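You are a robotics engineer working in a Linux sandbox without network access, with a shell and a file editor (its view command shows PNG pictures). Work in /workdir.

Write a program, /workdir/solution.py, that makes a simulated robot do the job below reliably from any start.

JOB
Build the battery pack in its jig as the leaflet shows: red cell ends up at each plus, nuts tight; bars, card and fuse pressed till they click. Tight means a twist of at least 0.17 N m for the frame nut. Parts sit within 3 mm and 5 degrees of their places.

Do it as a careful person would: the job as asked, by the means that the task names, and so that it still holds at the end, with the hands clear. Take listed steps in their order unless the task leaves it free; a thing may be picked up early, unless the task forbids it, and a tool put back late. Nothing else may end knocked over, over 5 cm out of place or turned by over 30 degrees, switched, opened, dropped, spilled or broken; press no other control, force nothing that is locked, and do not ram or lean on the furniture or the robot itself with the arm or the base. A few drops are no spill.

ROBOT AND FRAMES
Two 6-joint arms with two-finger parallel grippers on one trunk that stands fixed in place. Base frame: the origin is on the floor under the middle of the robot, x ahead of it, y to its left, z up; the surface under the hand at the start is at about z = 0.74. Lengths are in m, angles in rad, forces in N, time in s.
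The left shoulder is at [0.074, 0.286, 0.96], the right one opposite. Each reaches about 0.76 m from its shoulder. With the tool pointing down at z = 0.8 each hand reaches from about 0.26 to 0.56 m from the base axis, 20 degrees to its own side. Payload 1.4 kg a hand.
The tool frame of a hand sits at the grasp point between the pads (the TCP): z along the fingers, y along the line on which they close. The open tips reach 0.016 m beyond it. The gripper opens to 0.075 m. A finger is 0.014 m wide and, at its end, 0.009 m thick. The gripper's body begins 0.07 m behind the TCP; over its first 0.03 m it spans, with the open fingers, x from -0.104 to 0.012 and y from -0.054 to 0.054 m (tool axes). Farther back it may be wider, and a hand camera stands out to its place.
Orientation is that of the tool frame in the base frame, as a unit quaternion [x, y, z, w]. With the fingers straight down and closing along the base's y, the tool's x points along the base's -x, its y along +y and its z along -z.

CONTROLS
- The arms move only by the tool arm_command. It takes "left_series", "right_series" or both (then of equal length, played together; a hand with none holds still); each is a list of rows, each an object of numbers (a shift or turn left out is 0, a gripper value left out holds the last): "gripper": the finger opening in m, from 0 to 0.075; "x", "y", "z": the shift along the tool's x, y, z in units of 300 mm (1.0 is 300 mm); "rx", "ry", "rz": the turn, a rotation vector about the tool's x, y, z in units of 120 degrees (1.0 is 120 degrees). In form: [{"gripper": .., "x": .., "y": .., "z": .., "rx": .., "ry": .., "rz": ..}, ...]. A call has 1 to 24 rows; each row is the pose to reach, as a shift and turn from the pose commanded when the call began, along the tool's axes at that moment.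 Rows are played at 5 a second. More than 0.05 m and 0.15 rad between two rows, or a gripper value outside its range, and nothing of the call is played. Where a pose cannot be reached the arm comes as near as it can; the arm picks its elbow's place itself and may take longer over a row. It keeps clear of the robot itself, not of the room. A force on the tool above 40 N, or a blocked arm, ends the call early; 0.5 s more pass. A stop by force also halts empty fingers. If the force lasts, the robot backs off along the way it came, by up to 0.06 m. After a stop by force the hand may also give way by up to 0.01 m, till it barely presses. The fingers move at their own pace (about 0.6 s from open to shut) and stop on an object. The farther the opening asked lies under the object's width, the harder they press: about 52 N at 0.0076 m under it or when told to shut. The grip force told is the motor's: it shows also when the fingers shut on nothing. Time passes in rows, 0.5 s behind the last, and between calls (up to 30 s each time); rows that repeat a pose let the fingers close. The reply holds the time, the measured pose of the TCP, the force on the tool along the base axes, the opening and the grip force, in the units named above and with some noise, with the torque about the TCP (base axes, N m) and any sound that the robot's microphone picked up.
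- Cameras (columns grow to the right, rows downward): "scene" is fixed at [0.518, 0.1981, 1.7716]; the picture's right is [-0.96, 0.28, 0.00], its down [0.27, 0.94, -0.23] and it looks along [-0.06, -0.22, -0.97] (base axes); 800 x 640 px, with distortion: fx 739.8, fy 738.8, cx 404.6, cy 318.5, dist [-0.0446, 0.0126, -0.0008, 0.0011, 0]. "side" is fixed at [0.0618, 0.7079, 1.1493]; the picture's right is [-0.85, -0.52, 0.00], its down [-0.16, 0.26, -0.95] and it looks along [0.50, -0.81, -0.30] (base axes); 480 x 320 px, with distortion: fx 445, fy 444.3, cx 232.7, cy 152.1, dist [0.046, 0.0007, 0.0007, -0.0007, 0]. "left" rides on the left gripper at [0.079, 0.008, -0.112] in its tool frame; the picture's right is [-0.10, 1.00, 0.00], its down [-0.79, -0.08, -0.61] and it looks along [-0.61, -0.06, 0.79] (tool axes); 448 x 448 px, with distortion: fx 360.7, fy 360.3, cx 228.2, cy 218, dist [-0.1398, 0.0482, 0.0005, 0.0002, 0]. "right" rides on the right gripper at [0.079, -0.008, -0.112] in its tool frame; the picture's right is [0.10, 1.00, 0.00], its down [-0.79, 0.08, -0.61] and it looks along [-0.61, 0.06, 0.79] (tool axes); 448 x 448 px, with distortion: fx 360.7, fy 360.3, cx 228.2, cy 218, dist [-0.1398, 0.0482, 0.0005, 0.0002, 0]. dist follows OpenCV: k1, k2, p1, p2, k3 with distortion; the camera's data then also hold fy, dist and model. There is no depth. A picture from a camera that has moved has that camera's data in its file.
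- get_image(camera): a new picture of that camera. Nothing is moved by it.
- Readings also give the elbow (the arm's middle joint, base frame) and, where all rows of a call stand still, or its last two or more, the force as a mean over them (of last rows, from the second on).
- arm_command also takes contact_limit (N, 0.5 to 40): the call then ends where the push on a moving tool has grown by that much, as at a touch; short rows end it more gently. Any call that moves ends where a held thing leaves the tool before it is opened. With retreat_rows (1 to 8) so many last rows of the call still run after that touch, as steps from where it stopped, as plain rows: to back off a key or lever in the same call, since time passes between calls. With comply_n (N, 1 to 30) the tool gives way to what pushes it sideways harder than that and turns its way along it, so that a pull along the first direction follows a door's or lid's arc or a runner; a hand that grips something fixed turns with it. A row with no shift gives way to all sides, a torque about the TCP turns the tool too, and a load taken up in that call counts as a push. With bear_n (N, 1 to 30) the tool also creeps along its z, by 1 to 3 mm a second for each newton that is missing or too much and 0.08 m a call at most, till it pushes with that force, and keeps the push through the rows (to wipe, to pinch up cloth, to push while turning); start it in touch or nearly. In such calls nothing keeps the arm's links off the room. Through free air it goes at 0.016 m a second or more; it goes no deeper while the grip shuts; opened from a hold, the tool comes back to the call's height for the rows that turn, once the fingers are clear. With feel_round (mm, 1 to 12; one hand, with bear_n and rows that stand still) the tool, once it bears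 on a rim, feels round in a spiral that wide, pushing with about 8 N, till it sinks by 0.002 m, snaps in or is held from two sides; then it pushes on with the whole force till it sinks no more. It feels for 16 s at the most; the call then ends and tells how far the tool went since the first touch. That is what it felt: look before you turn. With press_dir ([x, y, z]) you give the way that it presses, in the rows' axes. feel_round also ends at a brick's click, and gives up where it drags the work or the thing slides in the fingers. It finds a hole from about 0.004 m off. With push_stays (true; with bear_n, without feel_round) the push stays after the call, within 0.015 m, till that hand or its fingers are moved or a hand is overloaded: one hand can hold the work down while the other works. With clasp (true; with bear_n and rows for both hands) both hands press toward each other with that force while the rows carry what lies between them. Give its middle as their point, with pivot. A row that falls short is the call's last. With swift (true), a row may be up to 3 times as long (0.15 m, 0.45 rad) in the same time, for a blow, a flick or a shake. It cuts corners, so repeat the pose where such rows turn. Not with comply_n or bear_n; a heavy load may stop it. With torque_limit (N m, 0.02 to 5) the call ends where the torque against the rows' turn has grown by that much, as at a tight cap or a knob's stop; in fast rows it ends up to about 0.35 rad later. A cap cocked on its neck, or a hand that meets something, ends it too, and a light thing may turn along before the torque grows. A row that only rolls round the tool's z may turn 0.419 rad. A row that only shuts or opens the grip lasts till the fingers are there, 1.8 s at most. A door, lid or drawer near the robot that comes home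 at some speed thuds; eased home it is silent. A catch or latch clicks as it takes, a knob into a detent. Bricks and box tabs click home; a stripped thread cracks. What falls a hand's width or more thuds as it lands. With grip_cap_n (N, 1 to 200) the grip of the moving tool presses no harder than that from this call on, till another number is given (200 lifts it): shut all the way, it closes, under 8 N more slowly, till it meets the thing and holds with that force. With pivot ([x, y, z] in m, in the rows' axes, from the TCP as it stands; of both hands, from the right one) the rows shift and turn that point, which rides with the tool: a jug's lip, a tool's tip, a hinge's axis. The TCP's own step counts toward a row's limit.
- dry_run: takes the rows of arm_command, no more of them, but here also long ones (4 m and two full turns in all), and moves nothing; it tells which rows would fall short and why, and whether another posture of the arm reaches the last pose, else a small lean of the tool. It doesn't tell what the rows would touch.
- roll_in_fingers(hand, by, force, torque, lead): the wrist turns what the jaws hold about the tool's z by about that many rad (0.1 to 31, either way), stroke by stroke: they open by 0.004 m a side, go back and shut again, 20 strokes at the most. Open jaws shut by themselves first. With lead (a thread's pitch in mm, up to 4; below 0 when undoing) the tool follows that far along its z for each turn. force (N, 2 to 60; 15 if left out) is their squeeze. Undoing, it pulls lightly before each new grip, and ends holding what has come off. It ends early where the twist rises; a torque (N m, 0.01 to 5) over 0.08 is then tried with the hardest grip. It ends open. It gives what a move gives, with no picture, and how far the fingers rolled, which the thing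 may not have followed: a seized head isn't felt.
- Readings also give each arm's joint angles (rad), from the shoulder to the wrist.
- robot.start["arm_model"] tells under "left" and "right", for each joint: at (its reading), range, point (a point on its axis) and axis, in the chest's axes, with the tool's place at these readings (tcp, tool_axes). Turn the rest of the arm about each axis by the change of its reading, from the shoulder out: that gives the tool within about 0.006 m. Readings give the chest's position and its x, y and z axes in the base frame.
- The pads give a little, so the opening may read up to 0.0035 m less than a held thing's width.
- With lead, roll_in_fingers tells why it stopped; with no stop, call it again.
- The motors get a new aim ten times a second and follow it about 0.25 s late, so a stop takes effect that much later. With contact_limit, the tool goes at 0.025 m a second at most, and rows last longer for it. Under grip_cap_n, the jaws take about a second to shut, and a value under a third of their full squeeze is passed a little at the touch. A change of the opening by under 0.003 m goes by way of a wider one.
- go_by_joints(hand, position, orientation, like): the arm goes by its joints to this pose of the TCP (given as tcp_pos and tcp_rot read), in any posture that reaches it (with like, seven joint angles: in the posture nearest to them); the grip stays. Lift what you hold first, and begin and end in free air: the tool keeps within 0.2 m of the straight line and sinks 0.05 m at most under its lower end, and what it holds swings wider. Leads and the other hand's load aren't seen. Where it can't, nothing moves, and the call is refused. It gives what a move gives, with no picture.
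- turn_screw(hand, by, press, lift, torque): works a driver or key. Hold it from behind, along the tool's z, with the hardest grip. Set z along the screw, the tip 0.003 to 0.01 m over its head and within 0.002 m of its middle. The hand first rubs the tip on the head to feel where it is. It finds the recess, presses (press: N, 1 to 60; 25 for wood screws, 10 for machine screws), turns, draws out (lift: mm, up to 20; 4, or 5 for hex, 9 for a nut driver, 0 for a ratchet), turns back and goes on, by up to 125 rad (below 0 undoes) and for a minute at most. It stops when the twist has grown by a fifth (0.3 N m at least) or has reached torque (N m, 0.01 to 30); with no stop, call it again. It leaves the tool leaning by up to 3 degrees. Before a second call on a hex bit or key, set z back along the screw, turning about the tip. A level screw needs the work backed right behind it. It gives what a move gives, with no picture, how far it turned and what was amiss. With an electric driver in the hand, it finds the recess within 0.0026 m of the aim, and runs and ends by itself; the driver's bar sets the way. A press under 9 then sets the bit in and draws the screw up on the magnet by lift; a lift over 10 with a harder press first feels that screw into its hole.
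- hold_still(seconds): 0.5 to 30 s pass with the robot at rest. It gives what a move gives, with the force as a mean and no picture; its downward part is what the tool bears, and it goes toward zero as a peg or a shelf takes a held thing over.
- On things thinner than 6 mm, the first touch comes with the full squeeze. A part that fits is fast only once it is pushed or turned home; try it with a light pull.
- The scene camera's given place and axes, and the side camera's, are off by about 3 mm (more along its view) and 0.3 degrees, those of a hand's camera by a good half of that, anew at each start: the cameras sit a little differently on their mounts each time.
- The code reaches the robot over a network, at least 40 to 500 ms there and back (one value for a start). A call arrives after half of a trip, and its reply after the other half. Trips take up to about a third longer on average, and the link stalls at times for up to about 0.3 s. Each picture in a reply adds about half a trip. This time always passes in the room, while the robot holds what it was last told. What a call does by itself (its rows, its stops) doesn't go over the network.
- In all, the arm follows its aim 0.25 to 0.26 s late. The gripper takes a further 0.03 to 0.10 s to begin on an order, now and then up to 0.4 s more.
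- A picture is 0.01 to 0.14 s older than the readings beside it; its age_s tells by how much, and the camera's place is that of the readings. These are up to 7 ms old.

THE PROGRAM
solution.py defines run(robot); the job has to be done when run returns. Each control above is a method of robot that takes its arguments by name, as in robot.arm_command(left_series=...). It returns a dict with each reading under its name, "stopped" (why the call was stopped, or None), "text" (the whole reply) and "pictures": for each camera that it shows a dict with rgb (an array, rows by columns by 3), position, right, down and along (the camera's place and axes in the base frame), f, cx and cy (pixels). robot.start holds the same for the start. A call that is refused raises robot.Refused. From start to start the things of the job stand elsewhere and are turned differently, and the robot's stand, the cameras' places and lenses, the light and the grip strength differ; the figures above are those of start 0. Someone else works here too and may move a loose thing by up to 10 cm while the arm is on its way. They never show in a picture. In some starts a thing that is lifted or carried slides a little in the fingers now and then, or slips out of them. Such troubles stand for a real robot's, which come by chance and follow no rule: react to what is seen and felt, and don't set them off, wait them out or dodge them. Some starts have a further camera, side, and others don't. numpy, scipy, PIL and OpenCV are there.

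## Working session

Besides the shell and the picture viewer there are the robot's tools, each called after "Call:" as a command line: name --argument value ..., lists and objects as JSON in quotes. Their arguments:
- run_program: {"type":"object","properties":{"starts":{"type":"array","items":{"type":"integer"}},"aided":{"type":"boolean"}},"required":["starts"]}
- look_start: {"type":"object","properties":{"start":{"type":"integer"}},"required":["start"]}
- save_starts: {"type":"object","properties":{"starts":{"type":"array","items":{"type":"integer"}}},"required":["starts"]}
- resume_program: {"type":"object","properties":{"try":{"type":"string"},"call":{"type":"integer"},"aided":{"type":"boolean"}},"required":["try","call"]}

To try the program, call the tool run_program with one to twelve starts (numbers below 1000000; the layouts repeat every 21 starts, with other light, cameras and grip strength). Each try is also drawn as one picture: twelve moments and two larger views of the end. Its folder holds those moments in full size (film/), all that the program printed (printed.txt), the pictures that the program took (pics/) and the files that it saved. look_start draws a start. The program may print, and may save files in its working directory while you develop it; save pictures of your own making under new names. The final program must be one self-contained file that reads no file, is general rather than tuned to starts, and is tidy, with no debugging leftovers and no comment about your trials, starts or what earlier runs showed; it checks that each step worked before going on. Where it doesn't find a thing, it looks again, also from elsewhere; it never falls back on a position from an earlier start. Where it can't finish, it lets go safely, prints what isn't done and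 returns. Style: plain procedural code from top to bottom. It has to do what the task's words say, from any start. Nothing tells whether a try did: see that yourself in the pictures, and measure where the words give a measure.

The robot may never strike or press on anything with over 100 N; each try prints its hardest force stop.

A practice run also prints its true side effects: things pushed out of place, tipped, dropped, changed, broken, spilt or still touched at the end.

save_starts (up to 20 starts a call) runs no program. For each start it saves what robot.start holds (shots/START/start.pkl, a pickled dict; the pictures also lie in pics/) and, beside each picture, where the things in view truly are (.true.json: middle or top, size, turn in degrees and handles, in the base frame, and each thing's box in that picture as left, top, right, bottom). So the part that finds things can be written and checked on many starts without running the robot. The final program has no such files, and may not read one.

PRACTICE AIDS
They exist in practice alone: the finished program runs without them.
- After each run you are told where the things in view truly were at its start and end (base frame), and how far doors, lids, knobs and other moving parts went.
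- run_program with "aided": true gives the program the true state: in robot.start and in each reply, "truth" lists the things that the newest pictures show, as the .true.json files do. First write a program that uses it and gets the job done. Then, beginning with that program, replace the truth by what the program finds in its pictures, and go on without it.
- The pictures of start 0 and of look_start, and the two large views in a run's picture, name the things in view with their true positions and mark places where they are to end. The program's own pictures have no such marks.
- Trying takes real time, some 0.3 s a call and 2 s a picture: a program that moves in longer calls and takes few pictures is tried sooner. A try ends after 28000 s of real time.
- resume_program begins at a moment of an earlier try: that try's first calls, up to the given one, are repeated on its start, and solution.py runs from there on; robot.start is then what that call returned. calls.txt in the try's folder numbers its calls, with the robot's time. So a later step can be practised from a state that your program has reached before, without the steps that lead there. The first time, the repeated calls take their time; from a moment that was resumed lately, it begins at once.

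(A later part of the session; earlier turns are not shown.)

```bash
cd /workdir && cat src/c_filter.py src/d_vision.py
```

```text
# ---------------------------------------------------------------- the arms

# A finger as it looks: cross-sections in the tool frame, with the far edge x, the thickness and z, and its outline.
FINGER = [(-4.6, 2.5, 15.3), (-17.8, 5.2, 0.7), (-29, 7.4, -12.3), (-55, 18.7, -39.5), (-94, 25, -55), (-94, 28, -63)]
FINGER_OUTLINE = np.array([(-41.1, 1.7, -25.2), (-17.8, 0.1, 0.7), (-4.6, 0.1, 15.2), (5.3, 0.2, 15.4),
                           (6.5, 2.4, 14.8), (6.1, 3.7, 9.5), (6.3, 7.4, -12.3), (6.5, 18.7, -39.5)])
# A finger as it touches things: a stack of blocks, each from which x to which, how thick, and from which z to which.
TIP = 16
FINGER_BLOCKS = [((-7, 7), 9, (5, TIP)), ((-31, 7), 9, (-11, 5)), ((-49, 12), 17.5, (-32.5, -11)),
                 ((-78, 12), 22, (-46.5, -32.5)), ((-104, 12), 28, (-70, -46.5))]
# The hand's body, motor, boom and camera, each as eight corners.
BODY = [lattice((-102, 10), (-54, 54), (-100, -68)), lattice((-84, -10), (-33, 33), (-205, -100)),
        lattice((-10, 79), (-14, 14), (-129, -115)), apply(pose((79, 0, -112), (0, -0.66, 0)), lattice((-12, 12), (-21, 21), (-23, 0)))]


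def hand_blocks(gap):
    """The pieces of a hand as it looks, each as eight corners in the tool frame."""
    blocks = []
    for side in BOTH:
        cuts = [lattice((x, 6.4), side * (gap / 2 + np.array([0, thick])), [z]) for x, thick, z in FINGER]
        blocks += [np.vstack(pair) for pair in zip(cuts, cuts[1:])]
    return blocks + [lattice((-98, 8), (-54, 54), (-100, -63))] + BODY[1:]


def link_moves(arm, joints):
    """How each link is moved from its place in the arm's model, for one or many sets of joint angles."""
    links = [np.eye(4)]
    for axis, point, angles in zip(arm.axes, arm.points, np.moveaxis(joints - arm.at, -1, 0)[..., None, None]):
        twist = np.vstack([np.c_[np.cross(np.eye(3), axis), np.cross(point, axis)], np.zeros(4)])
        links.append(links[-1] @ (np.eye(4) + np.sin(angles) * twist + (1 - np.cos(angles)) * (twist @ twist)))
    return links


def tool_at(arm, joints):
    return link_moves(arm, joints)[-1] @ arm.tool


def motions_at(arm, joints):
    """The motion that each joint gives the tool, column by column."""
    return np.transpose([adjoint(link) @ np.r_[np.cross(point, axis), axis]
                         for link, axis, point in zip(link_moves(arm, joints), arm.axes, arm.points)])


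def bends(arm, tools):
    """The angles between the links that bring the tool to each of these poses."""
    shoulder, upper, fore, neck = arm.links
    x, y, height = np.moveaxis(tools[..., :3, :3] @ arm.wrist + tools[..., :3, 3] - arm.foot, -1, 0)
    swing = np.arctan2(y, x)
    cos, sin = np.cos(swing)[..., None], np.sin(swing)[..., None]
    outward = cos * tools[..., 0, :3] + sin * tools[..., 1, :3]
    sideways = cos * tools[..., 1, :3] - sin * tools[..., 0, :3]
    lean = np.arctan2(outward[..., 2], -tools[..., 2, 2])
    hinge = np.cos(lean)[..., None] * outward + np.sin(lean)[..., None] * tools[..., 2, :3]
    out, up = np.hypot(x, y) - shoulder - neck * np.sin(lean), height + neck * np.cos(lean)
    elbow = np.arccos(np.clip((out ** 2 + up ** 2 - upper ** 2 - fore ** 2) / (2 * upper * fore), -1, 1))
    lift = np.arctan2(out, up) - np.arctan2(fore * np.sin(elbow), upper + fore * np.cos(elbow))
    return np.stack([swing, lift, elbow, np.pi - lean - lift - elbow, np.arcsin(np.clip(sideways[..., 2], -1, 1)),
                     np.arctan2(hinge[..., 1], -hinge[..., 0])], -1)


def joints_for(arm, tools):
    return arm.at + arm.signs * (bends(arm, tools) - arm.bends)


def read_pose(reply, name):
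    return pose(1000 * np.array(reply[name + "_tcp_pos"]), Rotation.from_quat(reply[name + "_tcp_rot"]).as_rotvec())


def camera_pose(picture):
    return pose_of_axes([picture["right"], picture["down"], picture["along"]], 1000 * np.array(picture["position"]))


def add_arm(name, side, start):
    model = start["arm_model"][name]
    used = [i for i, axis in enumerate(model["axis"]) if any(axis)]
    chest = pose_of_axes(start["chest axes"], 1000 * np.array(start["chest position"]))
    axes = np.array(model["axis"])[used] @ chest[:3, :3].T
    points = apply(chest, 1000 * np.array(model["point"])[used])
    tool = chest @ pose_of_axes(model["tool_axes"], 1000 * np.array(model["tcp"]))
    wrist = points[5] + axes[5] * ((points[4] - points[5]) @ axes[5])
    arm = Record(name=name, kind="arm", side=side, axes=axes / length(axes)[:, None], points=points, tool=tool,
                 at=np.array(model["at"])[used], limits=np.array(model["range"])[used].T,
                 foot=np.r_[points[0, :2], points[1, 2]], wrist=apply(np.linalg.inv(tool), wrist),
                 links=(length((points[1] - points[0])[:2]), *length(np.diff([*points[1:4], wrist], axis=0))),
                 read=read_pose(start, name), gap=1000 * start[name + "_finger_gap"], slot=new_slot(18), held=None,
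                 failures=[])
    arm.bends = bends(arm, tool)
    arm.signs = np.sign(np.diag(bends(arm, tool_at(arm, arm.at + 0.01 * np.eye(6))) - arm.bends))
    usual = pointing_down((400, side * 100, 820))
    arm.usual = joints_for(arm, usual)
    world.spread[arm.slot, arm.slot] = np.diag(np.repeat([0.045, 0.012, PLAY], 6) ** 2)
    arm.base = add_node(None, pose(arm.foot), [25] * 3 + [0.02] * 3)
    arm.mount = np.linalg.inv(arm.read) @ camera_pose(start["pictures"][name])
    arm.camera = add_node(arm, arm.mount, [2] * 3 + [0.004] * 3, balance=None)
    slope = (np.linalg.inv(adjoint(usual)) @ locate_hand(arm, usual)[1])[:3]
    correct(slope, np.zeros(3), 8.0 ** 2 * np.eye(3), 1e3 * np.eye(3))
    return arm


# ---------------------------------------------------------------- the filter
# A node is a pose on a parent: the table, a hand or another part. An arm has an offset, a gain
# and some play at each joint, which tell where its hand truly is when it is read somewhere.

STATES = 192
PLAY = 0.003


def new_slot(size):
    world.used += size
    return slice(world.used - size, world.used)


def add_node(parent, local, doubt, kind="node", **fields):
    node = Record(slot=new_slot(6), kind=kind, **fields)
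    world.nodes.append(node)
    settle(node, parent, local, doubt)
    return node


def settle(node, parent, local, doubt, about=None):
    """Puts a node on a parent anew, forgetting what was known of it."""
    node.parent, node.local = parent, local
    world.spread[node.slot] = world.spread[:, node.slot] = 0
    loosen(node, doubt, about)


def loosen(node, doubt, about=None):
    """Adds doubt along and round the parent's axes, about a point that is given in them."""
    if about is None:
        about = apply(node.local, node.shape.middle if hasattr(node, "shape") else np.zeros(3))
    root = adjoint(np.linalg.inv(node.local) @ pose(about)) * doubt
    root[5] *= not is_round(node.kind)
    world.spread[node.slot, node.slot] += root @ root.T


def locate_hand(arm, read):
    joints = joints_for(arm, read)
    zero, gain, play = world.state[arm.slot].reshape(3, 6)
    truly = joints + zero + gain * (joints - arm.usual) + play
    base, slope = locate(arm.base)
    base, motions = base @ pose(-arm.foot), motions_at(arm, truly)
    slope[:, arm.slot] = adjoint(base) @ np.hstack([motions, motions * (joints - arm.usual), motions])
    return base @ tool_at(arm, truly), slope


def locate(node):
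    """A node's pose in the base frame, and how it moves with the filter's states."""
    if node is None:
        return np.eye(4), np.zeros((6, STATES))
    if node.kind == "arm":
        return locate_hand(node, node.read)
    place, slope = locate(node.parent)
    place = place @ node.local
    slope[:, node.slot] += adjoint(place)
    return place, slope


def where(node):
    return locate(node)[0]


def joints_to_reach(arm, targets):
    """The joint angles that the arm reads when its hand is truly at each of these poses."""
    zero, gain, play = world.state[arm.slot].reshape(3, 6)
    joints = joints_for(arm, pose(arm.foot) @ np.linalg.inv(arm.base.local) @ targets)
    return (joints - zero - play + gain * arm.usual) / (1 + gain)


def reading_for(arm, target):
    return tool_at(arm, joints_to_reach(arm, target))


def unsettle(arm, keep=0.3, size=1.7 * PLAY):
    """Forgets how the play in the joints lies, all but a share; a change of the load calls for this."""
    play = slice(arm.slot.stop - 6, arm.slot.stop)
    world.state[play] *= keep
    world.spread[play] *= keep
    world.spread[:, play] *= keep
    world.spread[play, play] += (1 - keep ** 2) * size ** 2 * np.eye(6)


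def note_pose(arm, read):
    """Takes a new reading. The play in the joints is the less known the farther they have moved."""
    keep = np.exp(-np.abs(joints_for(arm, read) - joints_for(arm, arm.read)).max() / 0.25)
    unsettle(arm, keep, PLAY)
    arm.read = read


def correct(slope, found, floor, weight):
    """Takes in a best fit that was found with the prior slope . spread . slope' + floor and this information."""
    link = world.spread @ slope.T
    prior = slope @ link + floor
    world.state += link @ np.linalg.solve(prior, found)
    world.spread -= link @ np.linalg.solve(np.eye(len(found)) + weight @ prior, weight) @ link.T
    world.spread = (world.spread + world.spread.T) / 2
    for node in world.nodes:
        node.local = moved(node.local, world.state[node.slot])
        world.state[node.slot] = 0


# ---------------------------------------------------------------- pictures

def project(shot, points):
    """Pixels of points that are given in the camera's axes."""
    depth = np.maximum(points[..., 2], 5)
    x, y = points[..., 0] / depth, points[..., 1] / depth
    k1, k2, p1, p2, k3 = shot.dist
    r2 = np.minimum(x * x + y * y, 1.5)
    scale = 1 + r2 * (k1 + r2 * (k2 + r2 * k3))
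    bent = [x * scale + 2 * p1 * x * y + p2 * (r2 + 2 * x * x), y * scale + p1 * (r2 + 2 * y * y) + 2 * p2 * x * y]
    return np.stack(bent, -1) * shot.focus + shot.centre


def pixels_of(shot, points):
    return project(shot, apply(np.linalg.inv(where(shot.camera)), points))


def sample(image, pixels, outside=0):
    """The image at a grid of pixels (rows by columns by 2)."""
    return cv2.remap(image, np.float32(pixels), None, cv2.INTER_LINEAR, borderValue=(outside,) * 4)


def blur(image, width):
    return cv2.GaussianBlur(image, (0, 0), width)


def fill(mask, pixels, value=1):
    cv2.fillConvexPoly(mask, cv2.convexHull(np.int32(np.round(np.clip(pixels, -9999, 9999)))), value)


def tint_of(rgb):
    """Red against green, and yellow against blue, whatever the brightness."""
    red, green, blue = np.moveaxis(rgb, -1, 0)
    return np.stack([red - green, (red + green) / 2 - blue], -1) / (rgb.mean(-1, keepdims=True) + 12)


def gradients(rgb):
    smooth = blur(rgb, 0.6)
    return [cv2.Sobel(smooth, cv2.CV_32F, dx, 1 - dx, ksize=1) / 2 for dx in (1, 0)]


def edge_field(rgb):
    """Each pixel's edge as a vector at twice its angle, near 1 long where it is clear."""
    gx, gy = gradients(rgb)
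    xx, yy, xy = (gx * gx).sum(2), (gy * gy).sum(2), (gx * gy).sum(2)
    faint = (0.05 * blur(rgb.mean(2), 2) + 3) ** 2
    return np.dstack([xx - yy, 2 * xy]) / (xx + yy + faint)[..., None]


def robot_mask(shot):
    """Where the robot hides the view."""
    mask = np.zeros(shot.rgb.shape[:2], np.uint8)
    for arm in world.arms:
        if shot.camera is arm.camera:
            for block in hand_blocks(arm.gap)[:-3]:
                fill(mask, project(shot, apply(np.linalg.inv(arm.camera.local), block)))
        elif shot.camera is world.scene:
            hand, joints = where(arm), bends(arm, arm.read)
            for block in hand_blocks(arm.gap):
                fill(mask, pixels_of(shot, apply(hand, block + 8 * np.sign(block - block.mean(0)))))
            leans = np.cumsum(np.r_[0, joints[1:4]]) + (np.pi / 2, 0, 0, 0)
            links = np.c_[np.outer(np.sin(leans), (np.cos(joints[0]), np.sin(joints[0]))), np.cos(leans)]
            knots = arm.foot + np.cumsum(links * np.array(arm.links)[:, None], 0)
            for ends in zip(knots, knots[1:]):
                fill(mask, pixels_of(shot, np.vstack([end + 50 * lattice(BOTH, BOTH, BOTH) for end in ends])))
    return cv2.dilate(mask, np.ones((7, 7), np.uint8))


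def white_balance(shot):
    """The gains that give the table, which is the greenest of the wide surfaces, its usual colour."""
    pixels = pixels_of(shot, lattice(np.arange(330, 630, 5), np.arange(-300, 300, 5), [table_level()]))[None]
    colours = sample(blur(shot.rgb, 1), pixels)[sample(shot.mask, pixels, 1) == 0]
    redness = tint_of(colours)[:, 0]
    gains = TABLE_RGB / np.median(colours[redness <= np.percentile(redness, 30)], 0)
    return np.float32(gains / gains.mean())


def develop(picture, camera):
    """Works out from a picture all that the fits need."""
    rgb = np.float32(picture["rgb"])
    shot = Record(camera=camera, rgb=rgb, dist=picture.get("dist", np.zeros(5)), gradients=gradients(rgb),
                  focus=np.array([picture["f"], picture.get("fy", picture["f"])]),
                  centre=np.array([picture["cx"], picture["cy"]]), field=edge_field(rgb), likeness={})
    shot.mask = robot_mask(shot)
    if camera.balance is None:
        camera.balance = white_balance(shot)
    shot.tint = tint_of(blur(rgb, 0.7) * camera.balance)
    shot.glare = blur(np.float32(np.sort(rgb, 2)[..., 1] > 235), 0.7)
    return shot


def colour_map(shot, index):
    """From 0 to 1: how like a colour each pixel is."""
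    if index not in shot.likeness:
        line, width, washed = list(COLOURS.values())[index]
        likeness = washed * shot.glare
        for start, end in np.float32([line[:-1], line[1:]]).transpose(1, 0, 2):
            share = np.clip((shot.tint - start) @ (end - start) / length(end - start) ** 2, 0, 1)[..., None]
            likeness = np.maximum(likeness, np.exp(-0.5 * (length(shot.tint - start - share * (end - start)) / width) ** 2))
        shot.likeness[index] = likeness
    return shot.likeness[index]


# ---------------------------------------------------------------- fitting parts to a picture

def is_hidden(eye, points, blockers):
    """Which points lie behind a solid of one of these (shape, pose) pairs."""
    hidden = np.zeros(len(points), bool)
    rays = (points - eye) / length(points - eye)[:, None]
    for shape, place in blockers:
        middle = apply(place, shape.middle) - eye
        near = np.flatnonzero(middle @ middle - (rays @ middle) ** 2 < shape.radius ** 2)
        if not len(near):
            continue
        start = apply(np.linalg.inv(place), eye)
        ray = (points[near] - eye) @ place[:3, :3] + 1e-9
        for solid in shape.solids:
            a, b = (solid.low + 0.3 - start) / ray, (solid.high - 0.3 - start) / ray
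            enter, leave = np.minimum(a, b).max(1), np.maximum(a, b).min(1)
            if solid.round:
                away, radius = start[:2] - (solid.low + solid.high)[:2] / 2, (solid.high - solid.low)[0] / 2 - 0.3
                square, dot = (ray[:, :2] ** 2).sum(1), ray[:, :2] @ away
                half = np.sqrt(np.maximum(dot ** 2 - square * (away @ away - radius ** 2), 0))
                enter, leave = np.maximum(enter, (-dot - half) / square), np.minimum(leave, (half - dot) / square)
            hidden[near] |= np.maximum(enter, 0) < np.minimum(leave, 1)
    return hidden


def facing_edges(shape, place, eye):
    """The edge samples of a shape that face the eye, as rows of point and direction."""
    toward = apply(np.linalg.inv(place), eye) - shape.edges[:, :3]
    a, b = ((toward * shape.edges[:, k:k + 3]).sum(1) > 0 for k in (6, 9))
    rows = shape.edges[np.where(shape.edges[:, 12] > 0, a != b, a | b)]
    return np.c_[apply(place, rows[:, :3]), rows[:, 3:6] @ place[:3, :3].T]


def in_sight(shot, camera, subjects, blockers):
    """The edge samples and colour probes of these (shape, pose) pairs that a camera at this pose sees."""
    edges, probes, colours, eye = [], [], [], camera[:3, 3]
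    for shape, place in subjects:
        edges.append(facing_edges(shape, place, eye))
        toward = apply(np.linalg.inv(place), eye) - shape.probes[:, :3]
        facing = np.flatnonzero((toward * shape.probes[:, 3:]).sum(1) > 0.4 * length(toward))
        facing = facing[np.random.default_rng(0).permutation(len(facing))[:150]]
        probes.append(apply(place, shape.probes[facing, :3]))
        colours.append(shape.colours[facing])
    edges, probes, colours = np.vstack(edges), np.vstack(probes), np.concatenate(colours)
    points = np.vstack([edges[:, :3], probes])
    local = apply(np.linalg.inv(camera), points)
    pixels = project(shot, local)
    seen = (length(local[:, :2]) < 1.1 * local[:, 2]) & (sample(shot.mask, pixels[None], 1)[0] == 0)
    seen &= ((pixels > 4) & (pixels < np.array(shot.mask.shape[::-1]) - 5)).all(1)
    seen[seen] = ~is_hidden(eye, points[seen], blockers)
    on_edge, on_face = seen[:len(edges)], seen[len(edges):]
    return Record(edges=edges[on_edge], probes=probes[on_face], colours=colours[on_face], share=on_edge.mean())


def flow(shot, view, points):
    """The pixels of points, and how they move with a small motion of the frame they are given in."""
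    pixels = project(shot, apply(view, points))
    shifts = np.stack([project(shot, apply(view, points + 0.01 * e)) - pixels for e in np.eye(3)], -1) / 0.01
    return pixels, np.concatenate([shifts, np.cross(points[:, None], shifts)], -1)


def edge_flow(shot, view, edges):
    """As flow, with each sample's normal and length in the picture."""
    pixels, slopes = flow(shot, view, edges[:, :3])
    along = np.einsum("nij,nj->ni", slopes[..., :3], edges[:, 3:])
    size = length(along) + 1e-9
    return pixels, slopes, along[:, ::-1] * (1, -1) / size[:, None], size


def rough_search(shot, view, sight, prior):
    """The motion within the prior that best lays the model over the picture's edges and colours."""
    pixels, slopes, normals, size = edge_flow(shot, view, sight.edges[::len(sight.edges) // 250 + 1])
    doubled = np.float32(np.c_[normals[:, 0] ** 2 - normals[:, 1] ** 2, 2 * normals.prod(1)] * size[:, None] / size.sum())
    every = len(sight.probes) // 80 + 1
    spots, spot_slopes = flow(shot, view, sight.probes[::every])
    colours = sight.colours[::every]
    root = np.linalg.cholesky(prior)
    _, widths, modes = np.linalg.svd((slopes @ root).reshape(-1, 6) / np.sqrt(len(pixels)), full_matrices=False)
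    modes, best, reach = root @ modes.T / widths, np.zeros(6), 3 * widths
    while reach[0] > 1.6:
        step = 1.5
        while np.prod(2 * (reach // step) + 1) > 5000:
            step *= 1.15
        tries = best + lattice(*[np.arange(-n, n + 1) * step for n in reach // step])
        motions = np.float32(tries @ modes.T)
        moved_pixels = (motions @ np.float32(slopes).reshape(-1, 6).T).reshape(len(tries), -1, 2) + np.float32(pixels)
        score = sample(blur(shot.field, 0.5 * step), moved_pixels).reshape(len(tries), -1) @ doubled.ravel()
        score *= max(1, step / 2.5)
        for colour in set(colours):
            moved_spots = spots[colours == colour] + np.einsum("nij,tj->tni", spot_slopes[colours == colour], motions)
            score += 0.5 * sample(colour_map(shot, colour), moved_spots).sum(1) / len(spots)
        best = tries[np.argmax(score - 0.006 * ((tries / widths) ** 2).sum(1))]
        reach = np.minimum(reach, step if step > 1.5 else 0)
    return modes @ best


def nearest_edges(shot, pixels, normals, reach):
    """How far along its normal each sample finds an edge in the picture, and how clear that is (0 to 1)."""
    steps = np.arange(-reach - 0.5, reach + 0.6, 0.5)
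    line = pixels[:, None] + normals[:, None] * steps[:, None]
    aside = (normals[:, ::-1] * (1, -1))[:, None]
    gx, gy = (sum(sample(image, line + k * aside) for k in (-1, 0, 1)) / 3 for image in shot.gradients)
    nx, ny = normals.T[:, :, None, None]
    across, along = length(gx * nx + gy * ny), length(gx * ny - gy * nx)
    faint = 0.02 * sample(shot.rgb, line).mean((1, 2))[:, None] + 2
    inner = across[:, 1:-1]
    peak = (inner >= across[:, :-2]) & (inner > across[:, 2:]) & (inner > faint) & (inner > 1.5 * along[:, 1:-1])
    merit = peak * np.sqrt(np.minimum(inner, 30)) * np.exp(-(steps[1:-1] / reach) ** 2)
    best = merit.argmax(1) + 1
    a, b, c = (across[np.arange(len(pixels)), best + k] for k in (-1, 0, 1))
    clarity = (merit.max(1) > 0) * np.minimum(0.4 * b / faint[:, 0], 1)
    return steps[best] + 0.25 * (a - c) / np.minimum(a - 2 * b + c, -1e-6), clarity


def fine_search(shot, view, edges, prior, motion):
    """Draws the model's edges onto the picture's: the motion, its information and the share that fits."""
    stiffness = np.linalg.inv(prior)
    for reach in (3, 2.5, 2):
        pixels, slopes, normals, size = edge_flow(shot, moved(view, motion), edges)
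        misses, found = nearest_edges(shot, pixels, normals, reach)
        rows, worth, step = np.einsum("ni,nij->nj", normals, slopes), np.minimum(size, 6) / 3, np.zeros(6)
        for _ in range(4):
            weights = worth * found / (1 + ((misses - rows @ step) * 2.5 / reach) ** 2) ** 2
            weight = rows.T @ (rows * weights[:, None])
            step = np.linalg.solve(weight + stiffness, rows.T @ (weights * misses) - stiffness @ motion)
        motion = motion + step
    return motion, weight, np.average(found * (np.abs(misses - rows @ step) < 1), weights=worth)


def colour_match(shot, view, sight):
    """From 0 to 1: how well the colours agree, away from the blurred edges. The worst colour counts most."""
    spots, outline = project(shot, apply(view, sight.probes)), project(shot, apply(view, sight.edges[:, :3]))
    clear = np.minimum(length(spots[:, None] - outline).min(1) / 2.5, 1) ** 2 + 1e-6
    matches, weights = [0.5], [0.5]
    for colour in set(sight.colours):
        own = sight.colours == colour
        likeness = sample(colour_map(shot, colour), spots[None, own])[0]
        matches.append(np.average(np.r_[likeness, 0.5], weights=np.r_[clear[own], 0.5]))
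        weights.append(min(clear[own].sum(), 12))
    return 1 / np.average(1 / (np.array(matches) + 0.2), weights=weights) - 0.2


def fit(shot, subjects, blockers, prior):
    """Fits (shape, pose) pairs to a picture as one body. The motion is given in the first one's frame."""
    into = np.linalg.inv(subjects[0][1])
    subjects, blockers = ([(shape, into @ place) for shape, place in pairs] for pairs in (subjects, blockers))
    camera = into @ where(shot.camera)
    view = np.linalg.inv(camera)
    sight = in_sight(shot, camera, subjects, subjects + blockers)
    if len(sight.edges) < 15:
        return None
    motion = rough_search(shot, view, sight, prior)
    sight = in_sight(shot, np.linalg.inv(moved(view, motion)), subjects, subjects + blockers)
    if len(sight.edges) < 15:
        return None
    motion, weight, support = fine_search(shot, view, sight.edges, prior, motion)
    colour = colour_match(shot, moved(view, motion), sight)
    return Record(motion=motion, weight=weight, support=support, colour=colour, share=sight.share,
                  quality=support + 0.6 * colour)


def relative_slope(node, camera):
    """How a node moves against the camera, in its own axes, with the filter's states."""
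    place, slope = locate(node)
    return np.linalg.inv(adjoint(place)) @ (slope - locate(camera)[1])


def known(*left_out):
    return [thing for thing in world.things if thing.found and not any(thing is other for other in left_out)]


def placed(things):
    return [(thing.shape, where(thing)) for thing in things]
```

```bash
cd /workdir && cat src/e_find.py src/h_seats.py
```

```text
# ---------------------------------------------------------------- following the parts

def verdict(result):
    """True if a fit shows its part, False if the part is clearly not there, None if it cannot tell."""
    if result is None or result.share < 0.15:
        return None
    if result.support > 0.4 and result.colour > 0.25 and result.quality > 0.8:
        return True
    return False if result.share > 0.4 and (result.quality < 0.6 or result.support < 0.35) else None


def picture_floor(shot, thing):
    """What one picture cannot tell about a part, however many edges agree: its distance most of all,
    and its tilt where it is flat and seen face on."""
    ray = apply(np.linalg.inv(where(thing)), where(shot.camera)[:3, 3]) - thing.shape.middle
    pixel, along = length(ray) / shot.focus[0], ray / length(ray)
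    root = np.zeros((6, 10))
    root[:, :6] = np.diag(pixel * np.repeat([0.2, 0.3 / thing.shape.radius], 3))
    root[:3, 6] = ray * 0.3 * pixel / thing.shape.radius
    root[3:, 7:] = (np.eye(3) - np.outer(along, along)) * 1.5 * pixel / np.ptp(np.vstack(thing.shape.corners) @ along)
    root = adjoint(pose(thing.shape.middle)) @ root
    return root @ root.T


def fit_part(shot, thing):
    slope, floor = relative_slope(thing, shot.camera), picture_floor(shot, thing)
    result = fit(shot, placed([thing]), placed(known(thing)), slope @ world.spread @ slope.T + floor)
    if result is not None:
        result.slope, result.floor = slope, floor
    return result


def track(shot, thing):
    """Fits one part and, if it is seen, takes the fit in."""
    result = thing.result = fit_part(shot, thing)
    if verdict(result):
        correct(result.slope, result.motion, result.floor, result.weight)
    return verdict(result)


def calibrate_camera(shot, arm):
    """Finds where a hand's camera sits from the outline of the fingers."""
    edges = np.array([np.r_[start + part * (end - start), (end - start) * 1.5 / length(end - start)]
                      for side in BOTH for line in [(FINGER_OUTLINE + (0, arm.gap / 2, 0)) * (1, side, 1)]
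                      for start, end in zip(line, line[1:]) for part in evenly(0, 1, 1.5 / length(end - start))])
    slope, floor = relative_slope(arm, arm.camera), np.diag([0.2, 0.2, 0.4, 0.002, 0.002, 0.002]) ** 2
    view, prior = np.linalg.inv(arm.camera.local), slope @ world.spread @ slope.T + floor
    motion = rough_search(shot, view, Record(edges=edges, probes=np.zeros((0, 3)), colours=np.zeros(0)), prior)
    motion, weight, support = fine_search(shot, view, edges, prior, motion)
    if support > 0.5:
        correct(slope, motion, floor, weight)
        shot.mask = robot_mask(shot)


def align(shot):
    """Finds roughly where the camera is from all that stands on the table."""
    things = [thing for thing in known() if thing.parent.kind != "arm"]
    slope, floor = relative_slope(things[0], shot.camera), np.diag(np.repeat([1.5, 0.006], 3) ** 2)
    result = fit(shot, placed(things), [], slope @ world.spread @ slope.T + floor)
    world.last = result
    if result is not None and result.support > 0.35:
        correct(slope, result.motion, floor, result.weight)


# ---------------------------------------------------------------- the table from above

CELL = 2
MAP_X, MAP_Y = np.arange(100, 950, CELL), np.arange(-650, 650, CELL)


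def map_index(points):
    """The row and column of the table's maps at these points."""
    return (points[..., :2] - np.float32((MAP_X[0], MAP_Y[0]))) / CELL


def table_level():
    return world.table.local[2, 3]


def plan_view(shot, height):
    """For each cell of the maps, the pixel that shows it if it lies so high above the table."""
    points = lattice(MAP_X, MAP_Y, [table_level() + height]).reshape(len(MAP_X), len(MAP_Y), 3)
    local = apply(np.linalg.inv(where(shot.camera)), points)
    return np.where((length(local[..., :2]) < 1.1 * local[..., 2])[..., None], project(shot, local), -9)


def silhouettes(shot, things, margin):
    mask = np.zeros_like(shot.mask)
    view = np.linalg.inv(where(shot.camera))
    for shape, place in placed(things):
        for corners in shape.corners:
            local = apply(view @ place, corners)
            if (length(local[:, :2]) < 1.2 * local[:, 2]).any():
                fill(mask, project(shot, local))
    return cv2.dilate(mask, np.ones((2 * margin + 1,) * 2, np.uint8))


def survey_table(shot):
    """Maps the table top, and the heights of what stands on it and is not a part of the job."""
    pixels = plan_view(shot, 0)
    in_view = sample(shot.mask, pixels, 1) == 0
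    bare = in_view & (length(blur(sample(shot.tint, pixels), 1) - tint_of(TABLE_RGB)) < 0.075)
    square = np.ones((3, 3), np.uint8)
    bare = cv2.morphologyEx(np.uint8(bare), cv2.MORPH_OPEN, square)
    if world.top is None:
        _, labels, sizes, _ = cv2.connectedComponentsWithStats(bare)
        world.top = np.zeros_like(bare)
        for label in np.flatnonzero(sizes[1:, 4] > 0.1 * sizes[1:, 4].max()) + 1:
            world.top[labels == label] = 1
        fill(world.top, np.argwhere(world.top)[:, ::-1])
    behind = np.cumsum(cv2.erode(world.top, square, iterations=10), 0) > 0
    strange = behind & in_view & (bare == 0) & (sample(silhouettes(shot, known(), 3), pixels) == 0)
    _, labels, sizes, _ = cv2.connectedComponentsWithStats(cv2.morphologyEx(np.uint8(strange), cv2.MORPH_OPEN, square))
    large = (labels > 0) & (sizes[labels, 4] * CELL ** 2 > 15000)
    ramp = LEAFLET_SLOPE * CELL * np.cumsum(np.maximum.accumulate(large, 0), 0)
    heights = np.maximum(ramp, np.where((labels > 0) & ~large, STRANGER_HEIGHT, 0))
    world.strangers = np.float32(np.where(in_view, heights, np.maximum(ramp, world.strangers)))
    world.leaflets = cv2.morphologyEx(np.uint8(large), cv2.MORPH_OPEN, square, iterations=15) | (ramp > 80)


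LEAFLET_SLOPE = 1.9
STRANGER_HEIGHT = 70


def height_map(things):
    """How high these parts reach above the table, cell by cell."""
    heights = np.zeros((len(MAP_X), len(MAP_Y)), np.float32)
    blocks = [apply(place, corners) for shape, place in placed(things) for corners in shape.corners]
    for block in sorted(blocks, key=lambda corners: corners[:, 2].max()):
        fill(heights, map_index(block)[:, ::-1], float(block[:, 2].max() - table_level()))
    return heights


def map_cells(points):
    cells = np.int32(map_index(points) + 0.5)
    return np.clip(cells[..., 0], 0, len(MAP_X) - 1), np.clip(cells[..., 1], 0, len(MAP_Y) - 1)


# ---------------------------------------------------------------- finding a part anew

ON_END, ON_BACK, ON_FACE, ON_HEAD = (0, 0, 0), (0, 90, 0), (0, -90, 0), (180, 0, 0)
FIXED = ("jig", "cell rack", "card rack")
# The ways in which each kind may lie, the usual one first.
RESTS = {kind: [ON_END] for kind in SOLIDS} | {"fuse": [ON_BACK], "card": [ON_BACK, ON_FACE]}
RESTS |= {kind: [ON_END, ON_BACK] for kind in SOLIDS if kind.endswith("cell")}
RESTS |= {kind: [ON_END, ON_BACK, ON_HEAD] for kind in SOLIDS if kind.endswith(("nut", "bar"))}
RESTS["frame"] = [ON_END, ON_BACK, ON_FACE]


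def is_ground(thing):
    """Tells if other parts may have come to lie on this one."""
    return thing.kind in FIXED or thing.parent.kind == "jig"


def resting(shape, turn):
    """The pose of a part that is turned so (in degrees), with its middle over the origin and lying on z = 0."""
    place = pose(turn=np.array(turn) * DEG)
    low = min(apply(place, corners)[:, 2].min() for corners in shape.corners)
    return pose((*-apply(place, shape.middle)[:2], -low)) @ place


def stencil(shape, rest):
    """A part from straight above: its level, its edges and colours at about that level, and a ring round it."""
    eye = np.array([0.0, 0.0, 1e5])
    edges = facing_edges(shape, rest, eye)
    edges = edges[~is_hidden(eye, edges[:, :3], [(shape, rest)]) & (length(edges[:, 3:5]) > 0.1)]
    level = np.median(edges[:, 2])
    probes = apply(rest, shape.probes[:, :3])
    upward = (shape.probes[:, 3:] @ rest[2, :3] > 0.4) & (np.abs(probes[:, 2] - level) < 9)
    upward &= ~is_hidden(eye, probes, [(shape, rest)])
    hull = cv2.convexHull(np.float32(apply(rest, np.vstack(shape.corners))[:, :2]))
    around = lattice(*[np.arange(low - 7, high + 7, 2.0) for low, high in zip(hull.min(0)[0], hull.max(0)[0])])
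    ring = around[[2.5 < -cv2.pointPolygonTest(hull, tuple(point), True) < 7 for point in around]]
    return level, edges[np.abs(edges[:, 2] - level) < 4], probes[upward, :2], shape.colours[upward], ring


def stencil_score(image, points, weights):
    """The weighted sum of the image at these points round each cell."""
    cells = np.int32(np.round(points / CELL))
    half = np.abs(cells).max(0)
    kernel = np.zeros(2 * half + 1, np.float32)
    np.add.at(kernel, tuple((cells + half).T), weights)
    return cv2.filter2D(image, -1, kernel, borderType=cv2.BORDER_CONSTANT)


def likely_places(shot, thing, rest, count):
    """The poses in which a part that rests so is most like what the picture shows."""
    level, edges, probes, colours, ring = stencil(thing.shape, rest)
    pixels = plan_view(shot, level)
    taken = silhouettes(shot, [other for other in known(thing) if not is_ground(other) or thing.kind in FIXED], 0)
    free = sample(shot.mask | taken, pixels, 1) == 0
    allowed = free & (cv2.dilate(world.top, np.ones((9, 9), np.uint8)) > 0) & (world.leaflets == 0)
    if not allowed.any():
        return []
    window = tuple(slice(max(0, k.min() - 20), k.max() + 20) for k in np.nonzero(allowed))
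    pixels, free, allowed = pixels[window], free[window], allowed[window]
    field = [blur(layer * free, 0.8) for layer in cv2.split(edge_field(sample(shot.rgb, pixels)))]
    maps = {colour: sample(colour_map(shot, colour), pixels) * free for colour in set(colours)}
    main = np.bincount(colours, minlength=1).argmax()
    span = np.pi / 2 if thing.kind in FIXED else np.pi
    yaws = [0] if is_round(thing.kind) and abs(rest[2, 2]) > 0.9 else evenly(-span, span, max(6 / thing.shape.radius, 6 * DEG))
    best, best_yaw = np.full(free.shape, -1, np.float32), np.zeros(free.shape)
    for yaw in yaws:
        turn = pose(turn=(0, 0, yaw))[:2, :2].T
        size, angle = length(edges[:, 3:5]), 2 * (np.arctan2(edges[:, 4], edges[:, 3]) + yaw)
        score = sum(stencil_score(layer, edges[:, :2] @ turn, wave * size / size.sum())
                    for layer, wave in zip(field, (np.cos(angle), -np.sin(angle))))
        for colour, image in maps.items():
            points = probes[colours == colour]
            weights = np.full(len(points), (0.25 + 0.25 * (colour == main) * len(maps)) / len(points) / len(maps))
            if colour == main:
                points, weights = np.vstack([points, ring]), np.r_[weights, np.full(len(ring), -0.3 / len(ring))]
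            score += stencil_score(image, points @ turn, weights)
        best_yaw[score > best] = yaw
        best = np.maximum(best, score)
    best[~allowed] = -1
    places = []
    for _ in range(count):
        row, column = np.unravel_index(best.argmax(), best.shape)
        at = (MAP_X[window[0]][row], MAP_Y[window[1]][column], table_level())
        places.append((pose(at, (0, 0, best_yaw[row, column])) @ rest, level))
        cv2.circle(best, (int(column), int(row)), 6, -1, -1)
    return places


def homes_of(thing):
    """The places in the racks where such a part may stand."""
    if thing.kind.endswith("cell"):
        return [("cell rack", pose((x, y, 4))) for x, y in RACK_HOLES]
    return {"card": [("card rack", pose((-25, 0, 4.3), (0, 0, yaw)) @ pose(turn=(0, 0.05, 0))) for yaw in (0, np.pi)],
            "fuse": [("card rack", pose((x, 0, 5.9))) for x in (29.3, -25)]}.get(thing.kind, [])


def first(kind):
    return next(thing for thing in world.things if thing.kind == kind)


def guesses(shot, thing, turns):
    """Where a part may be, as (parent, pose on it, doubt, head start)."""
    for kind, local in homes_of(thing):
        rack = first(kind)
        if rack.found and all(length(offset(where(rack) @ local, where(other))[:3]) > 8 for other in known(thing, rack)):
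            yield rack, local, [0.8, 0.8, 0.3, 0.02, 0.03, 0.02], 0.1
    for seat in world.seats:
        if seat.part is thing:
            yield first(seat.base), raised(seat.local, 2), [1, 1, 2, 0.02, 0.02, 0.02], 0
    ground, eye = height_map([other for other in known(thing) if is_ground(other)]), where(shot.camera)[:3, 3]
    for turn in turns:
        for place, level in likely_places(shot, thing, resting(thing.shape, turn), 6):
            height = float(ground[map_cells(apply(place, thing.shape.middle))])
            ray = eye - place[:3, 3] - (0, 0, level)
            local = np.linalg.inv(where(world.table)) @ pose(ray * height / ray[2]) @ place
            yield world.table, local, [2, 2, 0.05, 0.001, 0.001, 0.1], -0.1 * (height > 0)
            if shot.camera is not world.scene and thing.not_at:
                yield world.table, raised(local, 4), [4, 4, 4, 0.12, 0.12, 0.1], -0.2


def is_possible(shot, thing, place):
    """A part cannot reach into another one. From afar, it is not taken to be where a near look missed it."""
    points = apply(place, (thing.shape.probes[:, :3] + thing.shape.middle) / 2)
    if shot.camera is world.scene and any(length(points.mean(0) - spot) < 12 for spot in thing.not_at):
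        return False
    return all(is_inside(solid, apply(np.linalg.inv(where(other)), points), 0).mean() < 0.15
               for other in known(thing, thing.parent) for solid in other.shape.solids)


def search(shot, thing, turns, least):
    """Looks for a part all over a picture, in each of these ways of resting. If in vain, it stays as it was."""
    before, spread, results = (thing.parent, thing.local), world.spread.copy(), []
    for parent, local, doubt, head_start in guesses(shot, thing, turns):
        settle(thing, parent, local, doubt)
        result = fit_part(shot, thing)
        if verdict(result) and result.share > 0.25 and is_possible(shot, thing, moved(where(thing), result.motion)):
            results.append((result.quality + head_start, parent, local, doubt, result))
    world.last = sorted(results, key=lambda entry: -entry[0])
    quality, *best = max(results, key=lambda entry: entry[0], default=[0])
    if quality > least:
        settle(thing, *best[:3])
        thing.found = thing.seen = bool(track(shot, thing))
    else:
        (thing.parent, thing.local), world.spread = before, spread

# ---------------------------------------------------------------- the leaflet

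def seat(kind, base, at, depth, rest, clicks=False):
    """Where a part goes on another one, how far it sinks into it on the way, and by how much at the
    most it stands out when it has found its way in."""
    return Record(kind=kind, base=base, local=pose(at), depth=depth, rest=rest, clicks=clicks, part=None, done=False)


def leaflet_steps():
    cells = [seat(kind, "holder", (ROW, POCKETS[i], 4.5), 13.2, 4)
             for kind, pockets in (("plus cell", (0, 1, 4, 5)), ("minus cell", (2, 3, 6, 7))) for i in pockets]
    return [seat("holder", "jig", (0, 0, 11.2), 6.8, 3), *cells,
            seat("frame", "holder", (ROW, 0, 61.6), 26.4, 3.5),
            *[seat("nut", "holder", (ROW, y, 74.1), 13.9, 10) for y in POSTS],
            *[seat(kind, "holder", (ROW, y, 70.7), 3.9, 3, True)
              for kind, y in (("blue bar", -67.2), ("yellow bar", 0), ("red bar", 67.2))],
            seat("card", "holder", (-18.7, -35, 5), 12.7, 9, True),
            seat("fuse", "holder", (-18.7, 50.1, 6.7), 11, 9, True)]


def spot_on(base, local, depth=0, rest=0, lean=0):
    """A place for a part. One that is held leaning there is let go a little short of it."""
    held = local @ pose((0, 0, 3), (0, lean, 0)) @ pose((0, 0, -3))
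    return Record(base=base, local=local, depth=depth, rest=rest, held=held, short=4 * bool(lean))


def pose_of(spot):
    return where(spot.base) @ spot.local
```

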